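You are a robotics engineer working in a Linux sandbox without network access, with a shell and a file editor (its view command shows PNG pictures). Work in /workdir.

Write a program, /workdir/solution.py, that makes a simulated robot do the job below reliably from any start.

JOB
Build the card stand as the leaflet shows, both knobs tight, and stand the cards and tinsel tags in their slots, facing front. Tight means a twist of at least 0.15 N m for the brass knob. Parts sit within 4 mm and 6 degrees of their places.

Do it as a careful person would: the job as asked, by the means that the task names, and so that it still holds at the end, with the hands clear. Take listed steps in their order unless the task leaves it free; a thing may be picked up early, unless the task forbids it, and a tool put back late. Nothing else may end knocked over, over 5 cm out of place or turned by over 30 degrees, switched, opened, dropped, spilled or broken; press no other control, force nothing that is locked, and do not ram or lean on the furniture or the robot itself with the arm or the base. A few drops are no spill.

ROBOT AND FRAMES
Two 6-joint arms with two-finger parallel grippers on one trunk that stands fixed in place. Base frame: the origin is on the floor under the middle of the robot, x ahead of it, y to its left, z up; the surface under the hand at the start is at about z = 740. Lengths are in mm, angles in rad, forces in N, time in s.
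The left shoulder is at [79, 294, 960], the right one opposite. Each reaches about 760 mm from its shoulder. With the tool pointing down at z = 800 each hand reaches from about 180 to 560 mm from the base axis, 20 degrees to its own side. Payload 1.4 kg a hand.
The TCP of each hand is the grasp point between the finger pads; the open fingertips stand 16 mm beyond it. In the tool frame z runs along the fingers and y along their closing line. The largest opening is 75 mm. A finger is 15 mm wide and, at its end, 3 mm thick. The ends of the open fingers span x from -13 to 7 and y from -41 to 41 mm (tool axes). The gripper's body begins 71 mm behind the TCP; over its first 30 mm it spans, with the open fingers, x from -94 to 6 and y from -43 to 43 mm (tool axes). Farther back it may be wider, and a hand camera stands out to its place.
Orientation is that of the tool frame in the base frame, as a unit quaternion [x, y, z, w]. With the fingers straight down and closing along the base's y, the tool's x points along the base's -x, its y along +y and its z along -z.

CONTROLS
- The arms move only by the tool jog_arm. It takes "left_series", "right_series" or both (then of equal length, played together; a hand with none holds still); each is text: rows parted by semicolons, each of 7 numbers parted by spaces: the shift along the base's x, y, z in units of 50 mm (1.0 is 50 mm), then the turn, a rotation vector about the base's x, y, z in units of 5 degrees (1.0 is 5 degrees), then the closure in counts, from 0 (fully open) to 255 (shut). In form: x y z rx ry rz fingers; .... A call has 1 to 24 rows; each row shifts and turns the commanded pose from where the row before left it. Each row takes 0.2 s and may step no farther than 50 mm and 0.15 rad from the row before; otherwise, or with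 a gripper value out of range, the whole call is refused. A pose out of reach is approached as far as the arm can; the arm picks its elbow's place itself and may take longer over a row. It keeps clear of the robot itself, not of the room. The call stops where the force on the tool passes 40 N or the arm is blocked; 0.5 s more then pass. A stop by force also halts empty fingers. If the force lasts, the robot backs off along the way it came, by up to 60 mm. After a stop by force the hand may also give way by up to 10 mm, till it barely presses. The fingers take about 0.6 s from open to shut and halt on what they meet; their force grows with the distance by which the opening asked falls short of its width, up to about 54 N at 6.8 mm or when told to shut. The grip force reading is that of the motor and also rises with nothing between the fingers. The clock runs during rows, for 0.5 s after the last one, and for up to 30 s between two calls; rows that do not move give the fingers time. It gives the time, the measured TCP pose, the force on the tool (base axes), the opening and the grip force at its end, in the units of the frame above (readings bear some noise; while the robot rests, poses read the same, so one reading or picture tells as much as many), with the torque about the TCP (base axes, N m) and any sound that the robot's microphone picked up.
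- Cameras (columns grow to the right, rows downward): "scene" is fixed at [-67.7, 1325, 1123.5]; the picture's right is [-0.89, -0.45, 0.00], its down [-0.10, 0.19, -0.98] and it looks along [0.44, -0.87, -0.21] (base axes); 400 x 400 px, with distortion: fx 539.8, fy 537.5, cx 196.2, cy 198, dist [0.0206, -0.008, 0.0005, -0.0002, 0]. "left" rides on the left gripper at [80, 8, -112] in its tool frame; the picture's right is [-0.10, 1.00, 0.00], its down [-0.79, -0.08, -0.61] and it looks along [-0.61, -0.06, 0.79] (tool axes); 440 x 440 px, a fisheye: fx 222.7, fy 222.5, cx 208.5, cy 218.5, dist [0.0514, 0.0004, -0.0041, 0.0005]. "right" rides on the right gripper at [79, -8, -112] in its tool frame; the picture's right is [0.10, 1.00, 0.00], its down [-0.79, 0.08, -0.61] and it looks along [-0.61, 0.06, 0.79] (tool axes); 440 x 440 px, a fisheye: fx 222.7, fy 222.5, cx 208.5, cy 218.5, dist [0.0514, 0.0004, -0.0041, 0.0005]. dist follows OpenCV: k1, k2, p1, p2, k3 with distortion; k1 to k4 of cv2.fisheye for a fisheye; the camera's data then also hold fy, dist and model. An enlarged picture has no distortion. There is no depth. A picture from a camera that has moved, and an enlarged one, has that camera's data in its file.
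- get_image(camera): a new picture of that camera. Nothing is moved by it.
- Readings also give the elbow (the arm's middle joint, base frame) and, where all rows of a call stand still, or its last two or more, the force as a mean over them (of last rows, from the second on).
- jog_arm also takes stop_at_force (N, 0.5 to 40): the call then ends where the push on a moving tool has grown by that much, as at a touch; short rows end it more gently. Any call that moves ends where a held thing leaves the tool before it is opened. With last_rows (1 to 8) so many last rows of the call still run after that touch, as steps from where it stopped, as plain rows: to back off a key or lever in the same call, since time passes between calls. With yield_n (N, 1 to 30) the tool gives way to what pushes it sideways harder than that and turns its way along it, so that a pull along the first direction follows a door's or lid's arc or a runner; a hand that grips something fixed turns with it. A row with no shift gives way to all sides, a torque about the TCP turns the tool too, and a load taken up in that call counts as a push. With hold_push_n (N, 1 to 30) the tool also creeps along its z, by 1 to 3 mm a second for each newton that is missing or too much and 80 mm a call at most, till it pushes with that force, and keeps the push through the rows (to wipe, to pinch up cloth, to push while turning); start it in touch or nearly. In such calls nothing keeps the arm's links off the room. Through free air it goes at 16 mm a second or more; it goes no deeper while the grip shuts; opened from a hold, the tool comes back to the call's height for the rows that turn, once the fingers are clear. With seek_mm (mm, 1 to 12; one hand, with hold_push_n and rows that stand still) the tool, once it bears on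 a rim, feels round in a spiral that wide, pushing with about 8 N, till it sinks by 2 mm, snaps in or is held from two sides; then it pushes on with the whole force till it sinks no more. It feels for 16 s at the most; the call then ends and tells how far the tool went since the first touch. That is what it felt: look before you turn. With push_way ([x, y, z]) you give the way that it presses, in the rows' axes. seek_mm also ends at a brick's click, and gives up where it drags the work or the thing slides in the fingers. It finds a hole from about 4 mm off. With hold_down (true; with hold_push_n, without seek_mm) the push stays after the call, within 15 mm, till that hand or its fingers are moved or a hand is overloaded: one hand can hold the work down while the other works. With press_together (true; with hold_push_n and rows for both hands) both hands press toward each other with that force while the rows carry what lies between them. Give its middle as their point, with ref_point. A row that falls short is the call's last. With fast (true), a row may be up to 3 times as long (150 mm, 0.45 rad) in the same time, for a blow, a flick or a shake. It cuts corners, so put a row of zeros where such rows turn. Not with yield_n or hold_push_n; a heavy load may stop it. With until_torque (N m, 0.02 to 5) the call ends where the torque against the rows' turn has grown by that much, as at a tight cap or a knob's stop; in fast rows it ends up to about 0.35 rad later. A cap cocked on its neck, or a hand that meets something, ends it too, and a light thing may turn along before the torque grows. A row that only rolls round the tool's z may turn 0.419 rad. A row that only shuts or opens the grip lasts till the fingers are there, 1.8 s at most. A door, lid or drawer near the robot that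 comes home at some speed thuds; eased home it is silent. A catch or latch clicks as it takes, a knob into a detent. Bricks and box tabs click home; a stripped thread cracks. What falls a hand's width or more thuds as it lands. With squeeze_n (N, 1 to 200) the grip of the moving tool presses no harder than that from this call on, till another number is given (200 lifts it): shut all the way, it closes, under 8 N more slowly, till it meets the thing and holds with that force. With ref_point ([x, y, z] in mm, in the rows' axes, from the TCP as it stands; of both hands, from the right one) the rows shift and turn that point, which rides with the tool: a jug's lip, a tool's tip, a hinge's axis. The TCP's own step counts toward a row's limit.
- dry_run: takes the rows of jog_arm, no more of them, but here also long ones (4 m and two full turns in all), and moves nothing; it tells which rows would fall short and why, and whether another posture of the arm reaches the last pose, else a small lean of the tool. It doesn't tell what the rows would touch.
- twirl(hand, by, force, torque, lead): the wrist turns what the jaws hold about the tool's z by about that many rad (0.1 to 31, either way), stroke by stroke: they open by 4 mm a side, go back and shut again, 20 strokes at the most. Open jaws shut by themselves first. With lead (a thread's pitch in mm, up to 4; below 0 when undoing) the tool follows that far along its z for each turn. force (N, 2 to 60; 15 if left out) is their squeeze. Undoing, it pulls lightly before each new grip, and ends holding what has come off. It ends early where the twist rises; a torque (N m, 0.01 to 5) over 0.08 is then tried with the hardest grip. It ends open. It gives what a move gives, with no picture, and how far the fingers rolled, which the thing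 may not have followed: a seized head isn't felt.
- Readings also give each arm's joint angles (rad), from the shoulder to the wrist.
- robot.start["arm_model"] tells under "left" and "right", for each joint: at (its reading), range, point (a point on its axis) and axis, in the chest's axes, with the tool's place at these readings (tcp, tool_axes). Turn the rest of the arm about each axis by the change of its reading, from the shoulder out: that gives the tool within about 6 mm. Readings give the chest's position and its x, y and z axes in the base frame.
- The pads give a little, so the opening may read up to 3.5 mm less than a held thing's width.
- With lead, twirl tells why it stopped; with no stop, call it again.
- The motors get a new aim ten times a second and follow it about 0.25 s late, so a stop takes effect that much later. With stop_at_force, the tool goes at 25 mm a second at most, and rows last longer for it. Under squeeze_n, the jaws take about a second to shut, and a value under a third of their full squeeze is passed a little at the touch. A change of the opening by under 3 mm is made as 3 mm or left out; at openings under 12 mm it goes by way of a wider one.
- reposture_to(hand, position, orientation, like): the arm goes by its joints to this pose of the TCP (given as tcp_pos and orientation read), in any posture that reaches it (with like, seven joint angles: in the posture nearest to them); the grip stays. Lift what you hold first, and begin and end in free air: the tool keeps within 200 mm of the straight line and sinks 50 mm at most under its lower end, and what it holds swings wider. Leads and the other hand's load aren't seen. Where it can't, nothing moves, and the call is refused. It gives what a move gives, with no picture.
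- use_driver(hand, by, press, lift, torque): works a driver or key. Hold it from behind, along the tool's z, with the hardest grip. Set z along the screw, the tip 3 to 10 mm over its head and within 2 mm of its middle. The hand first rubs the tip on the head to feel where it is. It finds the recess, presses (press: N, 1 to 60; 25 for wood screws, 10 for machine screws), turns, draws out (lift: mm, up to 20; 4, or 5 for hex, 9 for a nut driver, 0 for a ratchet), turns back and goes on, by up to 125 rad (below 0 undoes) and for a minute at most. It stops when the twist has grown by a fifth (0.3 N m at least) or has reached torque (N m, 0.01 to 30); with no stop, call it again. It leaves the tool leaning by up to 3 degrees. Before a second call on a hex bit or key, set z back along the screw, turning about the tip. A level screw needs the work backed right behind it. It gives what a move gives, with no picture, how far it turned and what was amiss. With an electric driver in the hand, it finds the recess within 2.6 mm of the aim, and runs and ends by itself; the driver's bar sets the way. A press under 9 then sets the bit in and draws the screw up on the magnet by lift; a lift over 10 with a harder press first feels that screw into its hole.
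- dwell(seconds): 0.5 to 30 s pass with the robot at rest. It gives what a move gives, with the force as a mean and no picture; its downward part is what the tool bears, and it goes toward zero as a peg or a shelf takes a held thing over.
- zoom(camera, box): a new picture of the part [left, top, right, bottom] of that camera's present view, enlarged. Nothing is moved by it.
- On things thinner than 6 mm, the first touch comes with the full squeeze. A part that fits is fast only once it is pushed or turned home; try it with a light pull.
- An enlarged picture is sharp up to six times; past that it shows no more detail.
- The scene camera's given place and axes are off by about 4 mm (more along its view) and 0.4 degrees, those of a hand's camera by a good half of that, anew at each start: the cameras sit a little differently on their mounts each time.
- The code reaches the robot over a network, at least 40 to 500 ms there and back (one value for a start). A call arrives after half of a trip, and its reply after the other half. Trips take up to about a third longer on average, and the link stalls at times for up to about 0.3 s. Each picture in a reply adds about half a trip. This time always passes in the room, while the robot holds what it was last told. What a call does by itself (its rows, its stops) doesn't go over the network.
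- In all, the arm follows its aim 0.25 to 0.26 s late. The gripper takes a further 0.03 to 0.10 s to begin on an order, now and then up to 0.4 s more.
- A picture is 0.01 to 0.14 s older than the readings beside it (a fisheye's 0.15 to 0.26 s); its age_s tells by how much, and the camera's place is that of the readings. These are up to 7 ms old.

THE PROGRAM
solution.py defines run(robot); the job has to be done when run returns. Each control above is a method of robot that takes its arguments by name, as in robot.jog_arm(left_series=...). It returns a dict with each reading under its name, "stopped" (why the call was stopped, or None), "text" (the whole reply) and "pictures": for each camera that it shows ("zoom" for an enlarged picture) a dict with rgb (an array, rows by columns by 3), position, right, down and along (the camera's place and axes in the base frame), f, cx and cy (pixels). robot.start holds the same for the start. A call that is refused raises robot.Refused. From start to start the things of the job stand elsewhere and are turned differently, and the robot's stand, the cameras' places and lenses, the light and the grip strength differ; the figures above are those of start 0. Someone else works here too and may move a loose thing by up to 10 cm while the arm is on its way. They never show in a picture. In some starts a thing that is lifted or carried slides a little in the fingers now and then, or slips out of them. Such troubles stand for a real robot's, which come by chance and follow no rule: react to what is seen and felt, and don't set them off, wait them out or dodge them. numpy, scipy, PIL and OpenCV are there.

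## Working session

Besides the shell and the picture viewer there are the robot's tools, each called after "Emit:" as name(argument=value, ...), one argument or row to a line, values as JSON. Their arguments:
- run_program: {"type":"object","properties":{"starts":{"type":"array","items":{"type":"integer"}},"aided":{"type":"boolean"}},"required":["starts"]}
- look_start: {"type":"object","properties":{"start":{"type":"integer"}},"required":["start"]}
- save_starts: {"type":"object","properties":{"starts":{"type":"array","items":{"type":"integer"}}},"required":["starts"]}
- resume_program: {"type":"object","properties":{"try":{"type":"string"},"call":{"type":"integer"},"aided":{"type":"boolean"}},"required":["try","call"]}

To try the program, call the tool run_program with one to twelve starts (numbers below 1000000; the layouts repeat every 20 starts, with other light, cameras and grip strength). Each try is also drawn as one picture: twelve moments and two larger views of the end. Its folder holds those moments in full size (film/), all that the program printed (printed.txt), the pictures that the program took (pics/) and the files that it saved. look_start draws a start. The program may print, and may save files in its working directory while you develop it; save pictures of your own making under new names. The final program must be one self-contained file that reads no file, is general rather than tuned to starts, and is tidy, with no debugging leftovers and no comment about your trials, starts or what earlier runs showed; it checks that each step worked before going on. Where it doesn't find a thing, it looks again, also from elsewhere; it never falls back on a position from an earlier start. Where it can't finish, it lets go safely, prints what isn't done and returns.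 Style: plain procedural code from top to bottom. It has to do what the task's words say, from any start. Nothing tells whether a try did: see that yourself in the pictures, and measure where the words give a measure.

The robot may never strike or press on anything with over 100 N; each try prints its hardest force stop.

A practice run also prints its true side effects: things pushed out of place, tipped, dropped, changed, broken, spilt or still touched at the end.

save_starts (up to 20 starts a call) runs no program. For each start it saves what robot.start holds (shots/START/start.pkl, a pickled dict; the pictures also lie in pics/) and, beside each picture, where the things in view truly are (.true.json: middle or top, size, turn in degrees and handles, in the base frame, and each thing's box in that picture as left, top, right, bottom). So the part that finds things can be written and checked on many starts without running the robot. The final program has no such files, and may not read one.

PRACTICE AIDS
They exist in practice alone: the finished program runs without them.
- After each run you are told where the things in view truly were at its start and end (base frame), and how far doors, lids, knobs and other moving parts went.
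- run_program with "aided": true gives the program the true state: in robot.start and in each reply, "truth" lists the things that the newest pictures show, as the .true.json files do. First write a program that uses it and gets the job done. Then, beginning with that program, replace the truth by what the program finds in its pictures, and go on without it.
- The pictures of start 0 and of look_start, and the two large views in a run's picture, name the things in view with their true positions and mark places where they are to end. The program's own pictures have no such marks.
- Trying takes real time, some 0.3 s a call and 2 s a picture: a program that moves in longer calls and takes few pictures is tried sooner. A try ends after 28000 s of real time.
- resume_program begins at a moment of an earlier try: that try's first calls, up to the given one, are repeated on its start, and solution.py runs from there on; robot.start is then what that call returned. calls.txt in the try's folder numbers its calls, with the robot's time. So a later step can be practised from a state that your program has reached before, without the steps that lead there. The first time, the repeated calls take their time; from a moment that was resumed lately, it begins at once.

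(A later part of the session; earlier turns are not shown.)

```bash
cd /workdir/dev; cat p4_world.py p6_look.py p9_run.py
```

```text
# ---------------------------------------------------------------- what is known of the world
# One Kalman filter holds the errors of both arms and the pose of each thing and camera on its parent.

now = SimpleNamespace()
PAD = shift(0, 0, 8)        # the middle of the pads, in the tool
ARM_SPREAD = np.concatenate([DEG * np.array([0.8, 0.6, 0.6, 2, 2, 2]),               # joint offsets
                             DEG * np.array([0.01, 0.06, 0.06, 0.3, 0.3, 0.3]),      # give for each N m
                             [5, 5, 5], [0.3 * DEG] * 3, [2, 2, 2],                  # shoulder, forearm
                             [0.6] * 3, [0.15 * DEG] * 3])                           # the rest; changes with posture


def add_state(cov):
    n = len(now.cov)
    now.cov = block_diag(now.cov, cov)
    return slice(n, len(now.cov))


def add_thing(name, kind, parent, pose, cov):
    now.things[name] = SimpleNamespace(kind=kind, parent=parent, pose=pose, at=add_state(cov), done=False)


def read_pose(hand):
    return frame(Rotation.from_quat(now.reply[hand + "_orientation"]).as_matrix(), now.reply[hand + "_tcp_pos"])


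def read_joints(hand):
    return np.array(now.reply[hand + "_joint angles"])[[0, 1, 3, 4, 5, 6]]


def begin(robot):
    now.robot, now.reply, now.cov, now.things, now.arms = robot, robot.start, np.zeros((0, 0)), {}, {}
    now.rng, now.furniture = np.random.default_rng(0), [(TABLE, np.eye(4)), (TRUNK, np.eye(4))]
    now.meetings, now.whim = {hand: [] for hand in HANDS}, 0.0
    now.lenses = {camera: prepare(picture) for camera, picture in robot.start["pictures"].items()}
    now.gains = {camera: np.ones(3) for camera in now.lenses}
    for hand in HANDS:
        now.arms[hand] = SimpleNamespace(error=np.zeros(len(ARM_SPREAD)), at=add_state(np.diag(ARM_SPREAD ** 2)),
                                         aim=read_pose(hand), sag=np.zeros(6), going=np.zeros(6), opening=75.0, held=None)
        mount = inv(read_pose(hand)) @ now.lenses[hand]["pose"]
        add_thing(hand + " camera", None, hand, mount, spread(1.5, 0.25))
    add_thing("scene camera", None, None, now.lenses["scene"]["pose"], spread(5, 0.5))


def arm_truth(hand, q):
    """Where the tool truly is at these readings, and its step for each of the arm's errors."""
    error = now.arms[hand].error
    T, points, axes = arm_chain(hand, q)
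    middles = [points[0], (points[1] + points[2]) / 2, (points[2] + points[3]) / 2, (points[3] + points[4]) / 2,
               points[4], apply(T, (-44, 0, -115))]
    mass = np.array([0, 1.4, 1.0, 0.45, 0.4, 0.7])
    torque = np.array([np.cross(mass[j:] @ (middles[j:] - points[j]), (0, 0, -0.00981)) @ axes[j] for j in range(6)])
    q = q + error[:6] + error[6:12] * torque
    T, J = arm_pose(hand, q), arm_jacobian(hand, q)
    forearm = turn_z(-SIDE[hand] * q[0] / DEG) @ turn_y((q[1] + q[2]) / DEG)
    slope = np.hstack([J, J * torque, adjoint(inv(T) @ shift(*points[0])), adjoint(inv(T) @ forearm)[:, :3], np.eye(6)])
    return T @ step_pose(slope[:, 12:] @ error[12:]), slope


def locate(name):
    """The pose of a thing or hand, and its step for each entry of the filter's state."""
    slope = np.zeros((6, len(now.cov)))
    if name is None:
        return np.eye(4), slope
    if name in HANDS:
        q = read_joints(name)
        T, slope[:, now.arms[name].at] = arm_truth(name, q)
        return T @ inv(arm_pose(name, q)) @ read_pose(name), slope
    thing = now.things[name]
    T, slope = locate(thing.parent)
    slope = adjoint(inv(thing.pose)) @ slope
    slope[:, thing.at] = np.eye(6)
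    return T @ thing.pose, slope


def pose_of(name):
    return locate(name)[0]


def relation(name, other):
    """The pose of a thing as seen from another, with its slope and covariance."""
    (T, slope), (origin, origin_slope) = locate(name), locate(other)
    T = inv(origin) @ T
    slope = slope - adjoint(inv(T)) @ origin_slope
    return T, slope, slope @ now.cov @ slope.T


def correct(slope, step, information):
    """Takes in a measured step; information is the inverse of its covariance and may be singular."""
    gain = now.cov @ slope.T @ np.linalg.solve(np.eye(6) + information @ slope @ now.cov @ slope.T, information)
    change = gain @ step
    now.cov -= gain @ slope @ now.cov
    now.cov = (now.cov + now.cov.T) / 2
    for arm in now.arms.values():
        arm.error += change[arm.at]
    for thing in now.things.values():
        thing.pose = thing.pose @ step_pose(change[thing.at])


def loosen(name, cov):
    """The thing may have moved by this much along and about its own axes."""
    at = now.things[name].at
    now.cov[at, at] += cov


def play_of(name):
    """How a thing may move unnoticed: in the fingers, on the table, or in its slot."""
    thing = now.things[name]
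    if thing.parent in HANDS:
        turn = adjoint(inv(thing.pose) @ PAD)
        return turn @ spread((2, 0.05, 2), (0.05, 4, 0.05)) @ turn.T
    if thing.parent is None:
        turn = adjoint(inv(frame(thing.pose[:3, :3])))
        return turn @ spread((4, 4, 0.1 if thing.kind == "base" else 4), (0.02, 0.02, 1.2) if thing.kind == "base" else 1.5) @ turn.T
    return spread((1, 2, 3), (2, 2.5, 1))


def attach(name, parent):
    """The thing rides on another parent from now on."""
    thing = now.things[name]
    thing.pose, slope, _ = relation(name, parent)
    thing.parent = parent
    now.cov[thing.at] = slope @ now.cov
    now.cov[:, thing.at] = now.cov @ slope.T


def put(name, parent, pose, cov):
    """Forgets where the thing was."""
    thing = now.things[name]
    thing.parent, thing.pose = parent, pose
    now.cov[thing.at] = now.cov[:, thing.at] = 0
    now.cov[thing.at, thing.at] = cov


def arm_moved(hand, turned):
    """The part of the arm's error that no model explains drifts as the joints turn."""
    arm = now.arms[hand]
    keep, rest = np.exp(-turned / 0.5), slice(arm.at.stop - 6, arm.at.stop)
    arm.error[-6:] *= keep
    now.cov[rest] *= keep
    now.cov[:, rest] *= keep
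    now.cov[rest, rest] += np.diag(ARM_SPREAD[-6:] ** 2) * (1 - keep ** 2) + spread(0.25, 0.05) * (turned > 0)


def riders(name):
    """The thing and all that rides on it."""
    return [name] + [n for child, thing in now.things.items() if thing.parent == name and thing.kind for n in riders(child)]


def arm_links(hand, q, opening):
    """The arm's models and their poses at true joint angles."""
    T, points, _ = arm_chain(hand, q)
    mount, plane = shift(*now.arms[hand].error[12:15]), turn_z(-SIDE[hand] * q[0] / DEG)
    links = [(hand_model(round(opening)), mount @ T)]
    for model, j in ((WRIST, 3), (FOREARM_LINK, 2), (UPPER_LINK, 1)):
        links.append((model, mount @ shift(*points[j]) @ plane @ turn_y(q[1:j + 1].sum() / DEG)))
    return links


def joints_for(hand, T):
    """True joint angles for a true pose of the tool, and the room that their readings leave to the limits."""
    error = now.arms[hand].error
    q, room = arm_joints(hand, shift(*-error[12:15]) @ T)
    return q, min(room + 0.02, np.min(q - error[:6] - JOINT_LOW), np.min(JOINT_HIGH - q + error[:6]))


def joints_now(hand):
    return joints_for(hand, pose_of(hand))[0]


def world_scene():
    """The names of all things, and the models and poses of these, the table, the trunk and the arms."""
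    names = [name for name, thing in now.things.items() if thing.kind]
    scene = [(MODELS[now.things[name].kind], pose_of(name)) for name in names] + now.furniture[:2]
    for hand in HANDS:
        scene += arm_links(hand, joints_now(hand), now.reply[hand + "_width"])
    return names, scene


# ---------------------------------------------------------------- looking

def zoom_box(lens, points, border=12):
    """The square of a camera's view that just holds these points, if it is worth enlarging."""
    size = lens["image"].shape[0]
    uv = np.clip(project(lens, points), 0, size)
    side = int(max(np.ptp(uv, axis=0).max() + 2 * border, 80))
    left, top = (int(v) for v in np.clip((uv.min(0) + uv.max(0) - side) / 2, 0, size - side))
    return [left, top, left + side, top + side] if side < 245 else None


def take_picture(camera, points=None, border=12):
    """A picture from a camera, enlarged so that it just shows these points of the room."""
    part = points is not None and zoom_box(now.lenses[camera], apply(inv(pose_of(camera + " camera")), points), border)
    if part:
        return prepare(now.robot.zoom(camera=camera, box=part)["pictures"]["zoom"], now.gains[camera])
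    return prepare(now.robot.get_image(camera=camera)["pictures"][camera], now.gains[camera])


def balance(camera, pic):
    """Sets the camera's gains by the colour of the table. Gives the picture anew."""
    eye = pose_of(camera + " camera")
    points = apply(inv(eye), now.rng.uniform((200, -500, TABLE_Z), (700, 600, TABLE_Z), (1500, 3)))
    uv = project(pic, points)
    bare = in_picture(pic, uv) & (cast(view_from(eye)[1], unit(points), eye[2, :3])[0] > np.linalg.norm(points, axis=1) - 1)
    now.gains[camera] = now.gains[camera] * WOOD / np.median(sample(pic, uv[None])[0][bare], axis=0)
    return prepare(pic, now.gains[camera])


def corners_of(*names):
    return np.vstack([blocks_of([placed(name)])[:, 6:, :3].reshape(-1, 3) for name in names])


def view_from(camera_pose):
    """The names of the things, the scene in a camera's axes, and where up is."""
    names, scene = world_scene()
    return names, [(model, inv(camera_pose) @ T) for model, T in scene], camera_pose[2, :3]


def is_card(name):
    return now.things[name].kind.endswith(("card", "tag"))


def fit_thing(camera, pic, name, whole=False, extra=0.0):
    """Fits a thing (whole: with all that rides on it) to a picture, without taking the result in."""
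    names, scene, up = view_from(pose_of(camera + " camera"))
    group = [names.index(n) for n in (riders(name) if whole else [name])]
    _, slope, cov = relation(name, camera + " camera")
    step, information, matched, weight = fit_model([pic], scene, group, up, cov + extra)
    index = group[0]
    scene[index] = scene[index][0], scene[index][1] @ step_pose(step)
    expected, seen = seen_colours(pic, scene, index, up)
    colour = colour_match(seen, expected).mean() if len(seen) > 8 else 0.5
    return SimpleNamespace(name=name, slope=slope, cov=cov + extra, step=step, information=information, matched=matched,
                           weight=weight, colour=colour, whole=len(group) > 1, merit=weight * (matched - 0.5) * colour,
                           good=matched > 0.45 and weight > 2 and colour > (0.1 if is_card(name) else 0.2))


def tempered(information, name, whole=False):
    """What is left of a fit's information when the errors of the models are allowed for.
    Pictures tell little of how a slim thing is turned about its own axis."""
    floor = spread(1.0, 0.4) if whole else spread(0.15, (0.08, 0.08, 30 if now.things[name].kind in ("post", "knob") else 0.08))
    return np.linalg.solve(2 * np.eye(6) + information @ floor, information)


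def take_in(fit):
    prior, raw = fit.cov + spread(0.02, 0.01), fit.information + spread(1e-4, 1e-2)
    correct(fit.slope, fit.step + np.linalg.solve(raw, np.linalg.solve(prior, fit.step)), tempered(raw, fit.name, fit.whole))


def best_guess(camera, pic, name, guesses, beat=0.0):
    """Fits a thing from each of these (parent, pose, covariance), and keeps the best fit if it is good enough."""
    thing = now.things[name]
    best = beat, None, thing.parent, thing.pose, now.cov.copy()
    room = fixtures(riders(name), now.furniture[:1])
    for guess in guesses:
        put(name, *guess)
        fit = fit_thing(camera, pic, name, whole=True)
        inside = gap(blocks_of([(MODELS[thing.kind], pose_of(name) @ step_pose(fit.step))]), room) < -9
        if fit.good and fit.merit > best[0] and not inside:
            best = fit.merit, fit, thing.parent, thing.pose, now.cov.copy()
    _, fit, thing.parent, thing.pose, now.cov = best
    if fit:
        now.cov[thing.at, thing.at] *= 3
        take_in(fit)
    return fit


def measure(camera, pic, name, whole=False):
    """Corrects what is known of a thing from a picture, allowing for more play if it fits badly. Gives the fit."""
    thing, fit = now.things[name], fit_thing(camera, pic, name, whole)
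    if fit.matched < 0.66 and fit.weight > 5:
        for scale in (2, 12) if thing.parent in HANDS else (2,):
            extra = scale * play_of(name)
            moved = fit_thing(camera, pic, name, whole, extra)
            if moved.good and moved.matched > max(fit.matched + 0.12, 0.72 * fit.good):
                loosen(name, extra)
                fit = moved
                break
    if fit.weight > 6 and (thing.kind in BEAMS and holder_of(name) != "base" or thing.kind == "post" and thing.parent in HANDS):
        # Long edges fit wherever along them the model lies.
        slides = [(0, y, 0) for y in range(15, 91, 15)] if thing.kind in BEAMS else [(0, 0, z) for z in (4, 8, 13, 20)]
        doubt = spread((1, 8, 3), 1.5) if thing.kind in BEAMS else spread((1.5, 1.5, 2.5), 1.5)
        along = [(thing.parent, thing.pose @ shift(*np.multiply(way, s)), doubt) for way in slides for s in (-1, 1)]
        slid = best_guess(camera, pic, name, along, max(fit.merit, 0) + 0.6 + 0.04 * fit.weight)
        if slid:
            say("   slid", name)
            return slid
    if fit.good:
        take_in(fit)
    return fit


def ends_of(name):
    """The two points of a part's foot that have to meet its seat."""
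    kind = now.things[name].kind
    half = min(MODELS[kind]["high"][1], 148 if kind == "bar" else 118)
    return np.array([(0, -half, 0), (0, half, 0)])


def doubt_about(names, information=0.0):
    """How unsure (mm) the ends of the first thing are against the others, or else in the room, given this further
    information on the steps of the things and of a camera."""
    poses, slopes = zip(*map(locate, names))
    cov = block_diag(np.vstack(slopes) @ now.cov @ np.vstack(slopes).T, spread(3, 0.5))
    cov = np.linalg.solve(np.eye(len(cov)) + np.dot(cov, information), cov)
    variances = []
    for end in ends_of(names[0]):
        point, slope = poses[0] @ shift(*end), np.zeros((3, len(cov)))
        slope[:, :6] = adjoint(shift(*-end))[:3]
        if len(names) > 1:
            k = 1 + np.argmin([np.linalg.norm((T - point)[:2, 3]) for T in poses[1:]])
            slope[:, 6 * k:6 * k + 6] = -adjoint(inv(point) @ poses[k])[:3]
        variances.append(np.diag(slope @ cov @ slope.T) @ (1, 0.7, 0.3))
    return np.sqrt(np.mean(variances))


def choose_view(hand, names, points, stay, busy):
    """Joint angles at which the hand's camera, showing these points, tells most about the first thing's place among the others.
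    It keeps away from the poses (busy) that the other hand is about to take."""
    room, start = fixtures(), joints_now(hand)
    rival = np.concatenate([arm_blocks(other(hand))] + [blocks_of(arm_links(other(hand), joints_for(other(hand), T)[0], 44)) for T in busy])
    middle, mount, lens = points.mean(0), now.things[hand + " camera"].pose, now.lenses[hand]
    size, opening = np.linalg.norm(points - middle, axis=1).max(), now.arms[hand].opening
    candidates = [(0.0, start)] if stay and clearance(hand, start, opening, room, rival) > 20 else []
    for k in range(4000):
        azimuth, elevation, distance = now.rng.uniform((-115, 5, 190), (115, 70, 270 + min(k / 6, 280)))
        pose = shift(*middle) @ turn_z(azimuth) @ turn_y(elevation) @ shift(-distance - 0.4 * size, 0, 0)
        pose = pose @ turn_y(90) @ turn_z(90) @ turn_x(-now.rng.uniform(12, 28)) @ turn_y(now.rng.uniform(-15, 15))
        q, margin = joints_for(hand, pose @ inv(mount))
        if margin > 0.1 and clearance(hand, q, opening, room, rival) > 30:
            candidates.append((0.4 + np.linalg.norm((q - start) * LEVERS) / 1500, q))
            if len(candidates) == 24:
                break
    all_names, scene = world_scene()
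    own = len(all_names) + 2 + 4 * HANDS.index(hand)
    best = np.inf, start
    for cost, q in candidates:
        scene[own:own + 4] = arm_links(hand, q, opening)
        camera = scene[own][1] @ mount
        view, seen = [(model, inv(camera) @ T) for model, T in scene], apply(inv(camera), points)
        part = np.array(zoom_box(lens, seen) or (0, 0, 440, 440))
        zoom, information = max(1, 330 / (part[2] - part[0])), np.zeros((6 * len(names) + 6,) * 2)
        for k, index in enumerate(map(all_names.index, names)):
            found = edge_points(lens, view, [index], camera[2, :3])
            if found:
                shown = np.all((found["uv"] > part[:2]) & (found["uv"] < part[2:]), axis=1)
                J = found["J"][shown] * zoom * np.sqrt(found["share"][shown, None])
                slope = np.hstack([np.eye(6, 6 * len(names), 6 * k), -adjoint(inv(view[index][1]))])
                information += slope.T @ tempered(J.T @ J, names[k]) @ slope
        cost += 30 * np.mean(~in_picture(lens, project(lens, seen), 10)) + 7 * np.log(doubt_about(names, information) + 0.2)
        best = min(best, (cost, q), key=lambda b: b[0])
    return best[1]


def go_and_view(hand, names, points, stay=True, busy=()):
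    """Takes the hand's camera to a good view, without disturbing the other arm."""
    for _ in range(3):
        view = choose_view(hand, names, points, stay, busy)
        if np.abs(view - joints_now(hand)).max() < 0.01:
            return
        path = find_path(hand, view, (28, 16))
        if path is not None:
            return follow(hand, path[1:])


# ---------------------------------------------------------------- finding things

def ways_to_lie(kind):
    """The poses in which a thing may rest over the table's origin."""
    if kind in HOLDERS:
        return [np.eye(4)]
    rests = []
    for turn in (0, 90, -90, 180) if kind in BEAMS else (0, 90) if kind == "knob" else (90, -90):
        corners = apply(turn_y(turn), MODELS[kind]["blocks"][:, 6:, :3].reshape(-1, 3))
        middle = (corners.min(0) + corners.max(0)) / 2
        rests.append(shift(-middle[0], -middle[1], -corners[:, 2].min()) @ turn_y(turn))
    return rests


def search(camera, pic, name, middle, reach, headings=np.arange(0, 360, 3), raised=0.0):
    """Looks for a thing anywhere within reach of a point; raised is how far over the table it may lie."""
    kind, eye = now.things[name].kind, pose_of(camera + " camera")
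    group = [(MODELS[now.things[n].kind], inv(pose_of(name)) @ pose_of(n)) for n in riders(name)]
    seen_from = eye[:3, 3] - (*middle, TABLE_Z) if np.ptp(headings) < 90 else np.array([0, 0, 3000.0])
    rests, beam, found = [shift(0, 0, raised / 2) @ rest for rest in ways_to_lie(kind)], kind in BEAMS, []
    for rest in rests[:1] if beam else rests:
        pattern = template([(model, rest @ T) for model, T in group], seen_from)
        turns = headings[headings < 180] if beam else headings[::120 if rest[2, 2] > 0.9 else 10] if kind == "knob" else headings
        for score, T in search_plane(pic, eye, pattern, middle, reach, turns, 6):
            found += [(score, T, each) for each in (rests if beam else [rest])]
    found.sort(key=lambda guess: -guess[0])
    doubt = spread((15, 15, 0.3 + raised / 2), (0.05 + raised / 6, 0.05 + raised / 6, 3))
    guesses = [(score, (None, T @ rest, adjoint(inv(rest)) @ doubt @ adjoint(inv(rest)).T)) for score, T, rest in found[:12]]
    first = [guess for score, guess in guesses if score > 0.9 * found[0][0]]
    others = [guess for score, guess in guesses[len(first):] if score > 0.6 * found[0][0]]
    here = fit_thing(camera, pic, name, whole=True)
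    beat = here.good * here.merit * (1.3 if now.things[name].parent else 0.99)
    return best_guess(camera, pic, name, first, beat) or best_guess(camera, pic, name, others, beat) or here.good and measure(
        camera, pic, name, whole=True)


def holder_of(name):
    """The thing on the table, or the hand, that carries this one; or else itself."""
    parent = None if name in HANDS else now.things[name].parent
    return name if parent is None else holder_of(parent)


def refind(name):
    """Looks for a thing where it was and around there, from several places."""
    holder, middle = holder_of(name), corners_of(name).mean(0)
    for attempt in range(4):
        free = [hand for hand in HANDS if not now.arms[hand].held]
        hand = sorted(free, key=lambda hand: -SIDE[hand] * middle[1])[attempt // 2 % len(free)]
        points = np.vstack([corners_of(name) + (x * 45 * attempt, y * 45 * attempt, 0) for x in (-1, 1) for y in (-1, 1)])
        loosen(holder, play_of(holder))
        go_and_view(hand, [name], points, attempt == 0)
        pic = take_picture(hand, points, 40)
        if holder != "base":
            measure(hand, pic, "base", whole=True)
        if holder in HOLDERS:
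            place = pose_of(holder)
            fit = measure(hand, pic, holder, whole=True)
            if not fit.good or fit.matched < 0.66:
                fit = search(hand, pic, holder, place[:2, 3], 130, heading(place) + np.arange(-30, 31, 3))
            if name != holder:
                fit = measure(hand, pic, name)
            if fit and fit.good and fit.matched > 0.62 - 0.06 * attempt:
                return
            if attempt == 0 or name == holder:
                continue
        if search(hand, pic, name, middle[:2], 130 + 50 * attempt, raised=18):
            return
    raise Trouble("cannot find the " + name)


def lay_out():
    """Enters all things, still out of sight, with the places that they have in their holders."""
    for k, kind in enumerate(["base", "rack", "post tray", "red rail", "green rail", "blue rail", "bar"]):
        add_thing(kind, kind, None, shift(3000 + 500 * k, 0, 0), spread(1, 1))
    in_slot = spread((0.6, 0.7, 0.3), (0.2, 2.0, 0.5))
    for k in range(2):
        add_thing("side %d" % k, "side", "rack", shift(80 * k, 0, 6), in_slot)
        add_thing("post %d" % k, "post", "post tray", shift(44 * k - 22, 99, 13) @ turn_x(90), spread((1, 0.5, 2), (0.3, 0.5, 1)))
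        add_thing("knob %d" % k, "knob", "post tray", shift(22 - 44 * k, -136, 8), spread((1, 1, 0.5), (1, 1, 0.1)))
    for k in range(7):
        add_thing("tag %d" % k, "white tag", "rack", shift(43 * k - 17.5, 123, 6) @ turn_y(-1), in_slot)
    for kind, x, y in (("navy card", 175, 0), ("yellow card", 230, 0), ("winter card", 292, 43)):
        add_thing(kind, kind, "rack", shift(x, y, 6), in_slot)


def survey():
    """Finds the base, the holders and the loose beams, from further places as long as one is missing."""
    tilts = np.arange(-30, 31, 3)
    wanted = {"base": ((500, 30), 180, tilts, 0), "rack": ((310, -340), 170, tilts, 0), "post tray": ((300, 80), 190, tilts, 0)}
    wanted.update({name: ((450, 300), 380, np.arange(0, 180, 3), 18) for name in BEAMS})
    views = [("left", (335, 130, 995), -15, 18, ["base"]), ("left", (380, 420, 995), 10, 15, BEAMS),
             ("right", (300, -330, 995), 0, 20, ["rack"]), ("right", (335, -130, 995), 20, 18, ["base", "post tray"]),
             ("left", (300, 180, 985), -30, 8, wanted), ("right", (400, -200, 985), 10, 25, wanted),
             ("left", (450, 330, 985), 20, 25, wanted), ("right", (260, -300, 975), -10, 8, wanted),
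             ("left", (420, 100, 985), -20, 25, wanted), ("left", (300, 480, 975), 30, 10, wanted)]
    found, balanced = [], []
    for k, (hand, place, yaw, pitch, names) in enumerate(views):
        if k > 3 and len(found) == len(wanted):
            break
        travel(hand, joints_for(hand, tool_pose(place, yaw, pitch, yaw))[0])
        pic = take_picture(hand)
        if hand not in balanced:
            pic = balance(hand, pic)
            balanced.append(hand)
        for name in found:
            if name not in BEAMS:
                measure(hand, pic, name, whole=True)
        found += [name for name in names if name not in found and search(hand, pic, name, *wanted[name])]
    if len(found) < len(wanted):
        raise Trouble("cannot find the " + ", ".join(name for name in wanted if name not in found))
    now.table_front = min(corners_of("rack", "post tray")[:, 0])
    now.furniture += [(LEAFLET, shift(*pose_of("base")[:3, 3])), (TUB, pose_of("rack"))]


def sort_tags():
    """Tells the three green tags from the four white ones by the share of green in their faces."""
    tags, shares, neither = ["tag %d" % k for k in range(7)], {}, 0.1
    for name in tags[3:] + tags * 2:
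        if name in shares:
            continue
        go_and_view("right", [name], corners_of(*tags[tags.index(name):][:4]), False)
        pic = take_picture("right")
        measure("right", pic, "rack", whole=True)
        names, scene, up = view_from(pose_of("right camera"))
        for tag in tags:
            expected, seen = seen_colours(pic, scene, names.index(tag), up, 1000)
            face = seen[expected[:, 2] > 0.6 * expected[:, 0]] + 10
            if len(face) > 120 and unit(inv(scene[names.index(tag)][1])[:3, 3])[0] < -0.3:
                shares[tag] = max(shares.get(tag, 0), np.mean(face[:, 1] > 1.6 * face[:, 0]))
        values = np.array([shares.get(tag, neither) for tag in tags])
        say("   greenness", 10 * values)
        if np.sum(values > neither) == 3 or np.sum(values < neither) == 4:
            break
    for k in np.argsort(values)[-3:]:
        now.things[tags[k]].kind = "green tag"


# ---------------------------------------------------------------- the job

def build(undone):
    """Follows the leaflet, striking each step off the list when it has worked."""
    survey()
    sort_tags()
    steps = leaflet_steps()
    frame_steps, card_steps = steps[:10], steps[10:]
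    undone[:] = [step.name for step in steps]
    try_to(draw_base, "base")
    for step in frame_steps:
        if not try_to(do_step, step.name, step):
            return
        undone.remove(step.name)
    home = pose_of("rack")
    try_to(slide_rack, "rack", shift(min(0, 235 - home[0, 3]), 0, 0) @ home)
    for step in card_steps:
        if not try_to(do_step, step.name, step):
            break
        undone.remove(step.name)
    else:
        undone += [step.name for step in card_steps if not try_to(confirm, step.name, step)]
    clear_hands()
    if not try_to(slide_rack, "rack", home, 6):         # lifted, since its front may hang over the table's edge
        undone.append("putting the rack back")


def clear_hands():
    for hand in HANDS:
        if now.arms[hand].held:
            try_to(set_down, now.arms[hand].held, hand)


def run(robot):
    begin(robot)
    lay_out()
    undone = ["the whole stand"]
    try:
        build(undone)
    except (Trouble, robot.Refused) as trouble:
        print(trouble)
    clear_hands()
    for hand in HANDS:
        try_to(park, "base", hand)
    print("Not done: " + ", ".join(undone) if undone else "The stand is built and all cards and tags are in.")
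```

```bash
cd /workdir/dev; cat p7_grips.py p3_models.py
```

```text
# ---------------------------------------------------------------- choosing grips

HANDOVER_COST, PICK_SLACKS = 7.0, (20, 14, 10)


def pad_places(kind):
    """Where the middle of the pads may lie on a part, (y, z), and what speaks against it."""
    half, top = MODELS[kind]["high"][1:]
    if kind == "post":
        return [(y, z, 0.9 * y + abs(z - 110) / 40) for y in (0, 3, 5, 7, 9) for z in (80, 110, 150)]
    if kind == "knob":
        return [(0, 14.5, 0)]
    if kind == "side":
        return [(-8, 56, 0), (-40, 94, 1), (-46, 60, 1.5), (-46, 25, 2), (40, 18, 2), (0, 18, 2)]
    if kind in BEAMS:
        return [(y, top - 12, abs(y) / 25) for y in range(-90, 91, 30)]
    if "tag" in kind:
        places = [(0, 87, 0), (0, 91, 1.5), (13, 86, 0.3), (14, 90, 1.8), (27, 78, 1.2), (27, 14, 2)]
    else:
        places = [(y, top - down, y / 35 + cost) for y in (0, half / 2, half - 14) for down, cost in ((14, 0), (8, 1.5))]
        places += [(half - 14, top * part, 2) for part in (0.7, 0.45, 0.15)]
    return places + [(-y, z, cost) for y, z, cost in places if y]


def twins(kind):
    """The turns that leave a part as it is."""
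    return [turn_z(a) for a in range(0, 360, 180 if kind in BEAMS else {"post": 90, "knob": 20}.get(kind, 360))]


def make_grip(kind, pose, width, cost=0.0, number=-1):
    """A grip: the tool's pose in the part, the width held, a cost, and how far back the fingers stand clear."""
    back = 36.0
    while gap(blocks_of([(hand_model(0), pose @ shift(0, 0, -back))]), MODELS[kind]["blocks"]) < 16:
        back += 6
    return SimpleNamespace(pose=pose, width=width, cost=cost, number=number, back=shift(0, 0, -back))


@lru_cache(maxsize=None)
def grips_of(kind):
    """The grips by a part's faces."""
    model, grips = MODELS[kind], []
    for y, z, cost in pad_places(kind):
        faces = [(shift(0, y, z), 2 * model["high"][0])]
        if kind in BEAMS:
            faces.append((shift(0, y, model["high"][2] / 2) @ turn_y(90), model["high"][2]))
        for (middle, width), angle, flip in product(faces, range(-180, 180, 15), (90, -90)):
            pose = middle @ turn_x(angle) @ turn_z(flip) @ turn_y(180) @ inv(PAD)
            hand = blocks_of([(hand_model(round(width + 4)), pose)])
            if gap(hand[:4], model["blocks"]) > 12 and gap(hand[4:], model["blocks"]) > 1:
                grips.append(make_grip(kind, pose, width, cost, len(grips)))
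    return grips


def options(kind, pose, rise, grips, hands=HANDS, swings=(), askew=0, leeway=0):
    """The ways in which an arm can reach a part at a pose, lift it, back off from it and swing it about its axis;
    cheapest first. A hand that stands askew about that axis rolls the part as it shuts."""
    found = []
    for grip, twin, hand in product(grips, twins(kind), hands):
        tool = pose @ turn_z(askew) @ twin @ grip.pose
        if tool[2, 2] > 0.2:
            continue
        poses = [tool, tool @ grip.back, shift(0, 0, rise) @ tool] + [pose @ turn_z(a) @ twin @ grip.pose for a in swings]
        margin, least = 1.0, 0.06 - 0.015 * leeway
        for T in poses:
            margin = min(margin, joints_for(hand, T)[1]) if margin > least else margin
        if margin > least:
            cost = grip.cost + 14 * max(0, 0.25 - margin) + 1.5 * (1 + tool[2, 2]) + abs(askew) / 4
            cost += now.whim * now.rng.random()
            found.append(SimpleNamespace(cost=cost, hand=hand, grip=grip, twin=twin, tool=tool, poses=poses, askew=askew,
                                         leeway=leeway, full=None))
    return sorted(found, key=lambda option: option.cost)


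def full_cost(option, room, slacks):
    """An option's cost with its nearness to other things, with the jaws wider than the part by the best of some slacks."""
    if option.full is None:
        option.full = np.inf
        for slack in slacks:
            least, opening = 10.0, option.grip.width + slack
            for T in option.poses + [option.tool @ shift(0, 0, -20)]:
                if least > 1 - option.leeway:
                    least = min(least, clearance(option.hand, joints_for(option.hand, T)[0], opening, room))
            cost = option.cost + 0.06 * ((10 - least) ** 2 + (10 - slack / 2) ** 2)
            if least > 1 - option.leeway and cost < option.full:
                option.full, option.opening = cost, opening
            if least > 8:
                break
    return option.full


def cheapest(choices, room, slacks, count):
    found = []
    for option in choices:
        if len(found) >= count:
            break
        if full_cost(option, room, slacks) < np.inf:
            found.append(option)
    return sorted(found, key=lambda option: option.full)


def present_grip(hand):
    """The grip in which a hand holds its part."""
    thing = now.things[now.arms[hand].held]
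    return make_grip(thing.kind, inv(thing.pose), now.arms[hand].width)


# ---------------------------------------------------------------- passing a part from hand to hand

def crowding(held, grip):
    """What speaks against taking a part in one grip from a hand that holds it in another."""
    holder = blocks_of([(hand_model(round(held.width + 16)), held.pose)])
    apart = min(gap(holder, blocks_of([(hand_model(round(grip.width + 20)), grip.pose @ back)])) for back in (np.eye(4), grip.back))
    return 0.25 * max(0, 20 - apart) if apart > (6 if held.number < 0 else 10) else np.inf


def meeting_place(hand, held, grip, kind):
    """Joint angles at which this hand can pass a part from one grip to the other hand's, or None."""
    taker, room, load = other(hand), fixtures(), (MODELS[kind], inv(held.pose))
    between = inv(held.pose) @ grip.pose
    starts = joints_now(hand), joints_now(taker)

    def rate(T):
        (own, own_margin), (q, margin) = joints_for(hand, T), joints_for(taker, T @ between)
        margin = min(margin, own_margin)
        if margin > 0.12:
            margin = min(margin, joints_for(taker, T @ between @ grip.back)[1], joints_for(hand, T @ held.back)[1])
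        way = np.linalg.norm((own - starts[0]) * LEVERS) + np.linalg.norm((q - starts[1]) * LEVERS)
        return way / 800 + 10 * max(0, 0.45 - margin) + np.linalg.norm(T[:3, 3] - (380, -40, 1020)) / 200, margin, T, own, q

    found = [rate(T) for T in now.meetings[hand]]
    for _ in range(300):
        toward, pitch = -SIDE[hand] * now.rng.uniform(-20, 110), now.rng.uniform(0, 110)
        found.append(rate(tool_pose(now.rng.uniform((280, -250, 900), (500, 150, 1150)), toward + now.rng.uniform(-120, 120), pitch, toward)))
    for size in (1.0, 0.5):
        found.sort(key=lambda f: f[0])
        if found[0][1] < -0.3 * size:
            return None
        found += [rate(f[2] @ step_pose(now.rng.normal(size=6) * np.repeat((50, 0.3), 3) * size)) for f in found[:25] * 6]
    searches = 0
    for _, _, T, own, q in sorted((f for f in found if f[1] > 0.12), key=lambda f: f[0])[:80]:
        mine, its = arm_links(hand, own, held.width), arm_links(taker, q, grip.width + 20)
        behind, away = joints_for(taker, T @ between @ grip.back)[0], joints_for(hand, T @ held.back)[0]
        if (min(gap(blocks_of(mine[1:]), blocks_of(its)), gap(blocks_of(mine), blocks_of(its[1:]))) > 15
                and clearance(hand, own, held.width, room, None, load) > 25 and clearance(taker, q, 50, room) > 25
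                and clearance(taker, behind, 50, room) > 20):
            part, searches = [(load[0], T @ load[1])], searches + 1
            if all(find_path(arm, park_joints(arm), (16,), start, blocks_of(links + part)) is not None
                   for arm, start, links in ((taker, behind, mine), (hand, away, its))):
                now.meetings[hand] = now.meetings[hand][-20:] + [T]
                return own
            if searches == 3:
                break
    return None


def plan_passing(kind, starts, places, best):
    """The cheapest way from one of these holds to one of these places by one or two handovers, if it costs less
    than best: (cost, the hold to start from, the other hand's grip, where they meet)."""
    def turned(grip):
        return [SimpleNamespace(**dict(vars(grip), pose=twin @ grip.pose)) for twin in twins(kind)]

    ways = [(start.full + place.full + HANDOVER_COST, start, place.grip, None)
            for start, place in product(starts, places) if start.hand != place.hand]
    ways += [(start.full + place.full + 2 * HANDOVER_COST + middle.cost + now.rng.random(), start, middle, place.grip)
             for start, place in product(starts[:6], places[:8]) if start.hand == place.hand for middle in grips_of(kind)]
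    tried = 0
    for cost, start, first, last in sorted(ways, key=lambda way: way[0]):
        if cost >= best[0] - 0.5 or tried > (60 if best[0] == np.inf else 12):
            break
        for grip, after in product(turned(first), turned(last) if last else [None]):
            total = cost + crowding(start.grip, grip)
            if after and total < best[0]:
                total += crowding(grip, after)
            if total < best[0] - 0.5:
                tried += 1
                meeting = meeting_place(start.hand, start.grip, grip, kind)
                if meeting is not None and (not after or meeting_place(other(start.hand), grip, after, kind) is not None):
                    best = total, start, grip, meeting
    return best


def choose_pick(name, places):
    """The best way to pick a part up, with a view to placing it in one of these ways, or else to laying it down elsewhere."""
    kind, room, best = now.things[name].kind, fixtures([name]), (np.inf, None)
    for askews in [(0,), (-12, 12, -22, 22)][:1 + (kind == "post")]:
        picks = sorted((pick for a in askews for pick in options(kind, pose_of(name), 35, grips_of(kind), askew=a)), key=lambda p: p.cost)
        by_grip = {}
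        for place in places:
            by_grip.setdefault((place.hand, place.grip.number), []).append(place)
        pairs = [(pick, place) for pick in picks for place in by_grip.get((pick.hand, pick.grip.number), [])]
        for pick, place in sorted(pairs, key=lambda pair: pair[0].cost + pair[1].cost):
            if pick.cost + place.cost >= best[0]:
                break
            if full_cost(place, room, [12]) < np.inf:
                best = min(best, (full_cost(pick, room, PICK_SLACKS) + place.full, pick), key=lambda b: b[0])
        if picks and places and kind != "knob" and best[0] > picks[0].cost + places[0].cost + HANDOVER_COST:
            best = plan_passing(kind, cheapest(picks, room, PICK_SLACKS, 120), cheapest(places, room, [12], 40), best)
        if best[0] < np.inf:
            return best[1]
    spare = [] if is_card(name) else cheapest(picks, room, PICK_SLACKS, 20)
    if not spare:
        raise Trouble("no grip on the " + name)
    return spare[0]


def choose_handover(hand, step, places):
    """How the hand can place the part that it holds, or else the other hand's grip on it and where they meet."""
    kind, room, held = now.things[step.name].kind, fixtures(), present_grip(hand)
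    here = cheapest(places_for(step, [held], [hand], leeway=3), room, [12], 20)
    best = (here[0].full - 4 if here else np.inf, None, None, None)
    if kind != "knob":
        best = plan_passing(kind, [SimpleNamespace(hand=hand, grip=held, full=0.0)], cheapest(places, room, [12], 40), best)
    return (here[0], None, None) if here and not best[1] else (None, *best[2:])


# ---------------------------------------------------------------- the places in the stand

SIDE_FOOT, POST_FOOT, SLOT_DEPTH = 8.0, 26.0, 13.5


def make_step(name, supports, depth):
    """A part, the poses of its seat on what carries it, and how deep it goes in."""
    return SimpleNamespace(name=name, supports=supports, depth=depth, aside=np.eye(4), push=np.zeros(3), hand=None)


def leaflet_steps():
    steps = [make_step("side %d" % k, [("base", shift(-18.3, y, SIDE_FOOT) @ turn_z(90))], 22 - SIDE_FOOT)
             for k, y in enumerate((118, -118))]
    for name, y, top in (("red rail", 40, 40), ("green rail", 0, 78), ("blue rail", -40, 116)):
        steps.append(make_step(name, [("side %d" % k, shift(0, y, top - 14) @ turn_z(-90)) for k in range(2)], 14))
    steps += [make_step("post %d" % k, [("base", shift(65, y, POST_FOOT))], 56 - POST_FOOT) for k, y in enumerate((148, -148))]
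    steps.append(make_step("bar", [("post %d" % k, shift(0, 0, 170)) for k in range(2)], 28))
    steps += [make_step("knob %d" % k, [("post %d" % k, shift(0, 0, 190))], 8) for k in range(2)]
    steps.append(make_step("winter card", [("bar", shift(0, 0, 20 - SLOT_DEPTH))], SLOT_DEPTH))
    tags = {kind: [name for name, thing in now.things.items() if thing.kind == kind] for kind in ("green tag", "white tag")}
    rows = [("blue rail", ["navy card", "yellow card"], (75, -75), 2), ("green rail", tags["green tag"], (79, 0, -79), 1),
            ("red rail", tags["white tag"], (118.5, 39.5, -39.5, -118.5), 0)]
    for rail, names, places, lean in rows:
        # Leaning forward within the slot's play keeps the hand off the cards behind.
        steps += [make_step(name, [(rail, shift(0, y, 26 - SLOT_DEPTH) @ turn_y(-lean))], SLOT_DEPTH) for name, y in zip(names, places)]
    return steps


def seat_of(step):
    """Where a part belongs. A beam lies along the line between its two supports."""
    poses = [pose_of(name) @ T for name, T in step.supports]
    if len(poses) == 1:
        return poses[0]
    along = unit((poses[0] - poses[1])[:3, 3] * (1, 1, 0))
    return frame(np.array([np.cross(along, (0, 0, 1)), along, (0, 0, 1)]).T, (poses[0] + poses[1])[:3, 3] / 2)


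def places_for(step, grips, hands=HANDS, leeway=0):
    kind = now.things[step.name].kind
    if kind == "knob":
        return options(kind, seat_of(step) @ shift(0, 0, 5), step.depth + 18, grips, hands, (-35, -70), leeway=leeway)
    return options(kind, seat_of(step), step.depth + 23, grips, hands, leeway=leeway)


def relabel(name, turn):
    """Turns a part's axes by a turn that leaves the part as it is."""
    thing, slope = now.things[name], adjoint(inv(turn))
    thing.pose = thing.pose @ turn
    now.cov[thing.at] = slope @ now.cov[thing.at]
    now.cov[:, thing.at] = now.cov[:, thing.at] @ slope.T


def off_seat(step):
    return pose_step(inv(seat_of(step)) @ pose_of(step.name))


# ---------------------------------------------------------------- the parts
# A part's model has x through its thickness, y along its length and z up from its foot.

WOOD, PINE, TRAY, DARK, WHITE = (160, 128, 85), (230, 200, 125), (178, 130, 78), (70, 55, 35), (235, 232, 195)
RED, GREEN, BLUE, BRASS, BLACK = (155, 55, 48), (70, 128, 80), (59, 78, 108), (130, 90, 22), (55, 55, 48)
CARD_THICK = 2.3


def slot_marks(top, length, middles, colour):
    return [box(around(0, 3.4), around(y, length), (top, top + 0.05), colour, "mark") for y in middles]


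def base_model():
    pieces = [box((-85, 85), (-170, 170), (0, 22), PINE), box((-85.05, -85), (-70, 70), (4, 18), (210, 90, 75), "mark")]
    for s in (-1, 1):
        pieces += [box(around(65, 32), around(s * 148, 32), (22, 56), PINE),
                   box(around(65, 14.8), around(s * 148, 14.8), (56, 56.05), DARK, "mark"),
                   box((-78.8, 42.2), around(s * 118, 10.2), (22, 22.05), DARK, "mark")]
    return make_model(pieces)


def side_model():
    pieces, blocks = [], []
    for y, top in ((40, 40), (0, 78), (-40, 116)):
        pieces += [box((-4.5, 4.5), (y - 20, y + 20), (0, top - 8), WHITE)]
        pieces += [box((-4.5, 4.5), (y + s * 11.4, y + s * 20), (top - 8, top), WHITE) for s in (-1, 1)]
        blocks += [box((-4.5, 4.5), (y - 20, y + 20), (0, top), WHITE)]
    return make_model(pieces, blocks)


def rail_model(colour, length, middles):
    pieces = [box((-11, 11), (-165, 165), (6, 26), colour)]
    pieces += [box((-11, 11), ys, (0, 6), colour) for ys in ((-165, -123), (-113, 113), (123, 165))]
    return make_model(pieces + slot_marks(26, length, middles, np.multiply(colour, 0.45)),
                      [box((-11, 11), (-165, 165), (0, 26), colour)])


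def bar_model():
    holes = [prism(disc(4.3, 8, y), 2, ends, (110, 110, 95), "mark") for y in (-148, 148) for ends in ((20, 20.05), (-0.05, 0))]
    return make_model([box((-11, 11), (-165, 165), (0, 20), WHITE)] + slot_marks(20, 179, [0], (110, 110, 95)) + holes)


def post_model():
    return make_model([box((-7, 7), (-7, 7), (0, 170), (250, 210, 135)), prism(disc(3, 8), 2, (170, 197.5), (90, 70, 35), "shiny")])


def knob_model():
    rings = ((12.4, 0), (12.4, 16), (10.2, 20.3), (5.3, 23.3))
    return make_model([hull([(x, y, z) for r, z in rings for x, y in disc(r, 16)], BRASS, "shiny")],
                      [box((-12.5, 12.5), (-12.5, 12.5), (0, 24), BRASS)])


def card_model(width, height, colour, face=None):
    card, front = box(around(0, CARD_THICK), around(0, width), (0, height), colour), -CARD_THICK / 2
    return make_model([card] + [box((front - 0.05, front), around(0, width), (0, height), face, "mark")] * bool(face), [card])


def tag_model(colour):
    outline = [(s * y, z) for s in (-1, 1) for y, z in ((35.2, 0), (35.2, 83), (20, 99))]
    face = [(s * y, z) for s in (-1, 1) for y, z in ((33.6, 1.5), (33.6, 82.3), (19.3, 97.5))]
    front = -CARD_THICK / 2
    card, tinsel = prism(outline, 0, (front, -front), (205, 52, 34)), box((-9, front), (-18, 18), (32, 72), (125, 115, 45), "rough")
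    return make_model([card, prism(face, 0, (front - 0.05, front), colour, "mark"), tinsel], [card, tinsel])


@lru_cache(maxsize=None)
def hand_model(opening):
    pieces = [box((-97, 8), (-43, 43), (-89, -68), BLACK, "rough"), box((-75, -14), (-31, 31), (-150, -89), BLACK, "rough"),
              box((-14, 75), (-12, 12), (-133, -117), BLACK, "rough"), box((75, 104), (-21, 21), (-140, -117), BLACK, "rough")]
    sections = ((16, -7, 3), (-15, -33, 7), (-52, -90, 23), (-68, -97, 23))
    for s in (-1, 1):
        for pair in zip(sections, sections[1:]):
            pieces.append(hull([(x, s * (opening / 2 + y), z) for z, back, thick in pair
                                for x in (back, 7.5) for y in (0, thick)], BLACK, "rough"))
    return make_model(pieces, pieces[:3] + [box((72, 104), (-21, 21), (-140, -105), BLACK)] + pieces[4:])


WRIST = make_model([box((-42, 42), (-38, 38), (-36, 105), BLACK, "rough")])
FOREARM_LINK = make_model([box((-100, -20), (-40, 40), (-40, 200), WHITE, "rough"),
                           box((-90, 36), (-42, 42), (200, 281), BLACK, "rough")])
UPPER_LINK = make_model([box((-45, 45), (-50, 50), (-45, 305), WHITE, "rough")])
TABLE = make_model([box((-3000, 3000), (-3000, 3000), (TABLE_Z - 300, TABLE_Z), WOOD, "rough")])
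TRUNK = make_model([box((-200, 165), (-410, 410), (772, 864), BLACK, "rough"), box((-200, 100), (-70, 70), (864, 1600), BLACK, "rough")]
                   + [box((15, 105), around(y, 90), (864, 950), BLACK, "rough") for y in (-300, 300)])
LEAFLET = make_model([hull([(x, y, z) for y in (30, 560) for x, z in ((145, 0), (230, 320), (400, 0), (400, 320))], WHITE)])
TUB = make_model([box((160, 420), (-340, -108), (0, 120), WHITE)])
RACK = make_model([box((-35, 305), (-82, 168), (0, 20), TRAY)])
POST_TRAY = make_model([box((-41, 41), (-162, 106), (0, 9), TRAY)])

HOLDERS = ("base", "rack", "post tray")
BEAMS = ("red rail", "green rail", "blue rail", "bar")
MODELS = {"base": base_model(), "side": side_model(), "post": post_model(), "bar": bar_model(), "knob": knob_model(),
          "red rail": rail_model(RED, 73, (-118.5, -39.5, 39.5, 118.5)), "green rail": rail_model(GREEN, 73, (-79, 0, 79)),
          "blue rail": rail_model(BLUE, 141, (-75, 75)), "winter card": card_model(178, 127, (245, 250, 220)),
          "navy card": card_model(140, 108, (200, 190, 160), (60, 68, 90)), "yellow card": card_model(140, 108, (165, 140, 45), (235, 215, 170)),
          "green tag": tag_model((38, 125, 58)), "white tag": tag_model((215, 180, 145)),
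          "rack": RACK, "post tray": POST_TRAY}
```

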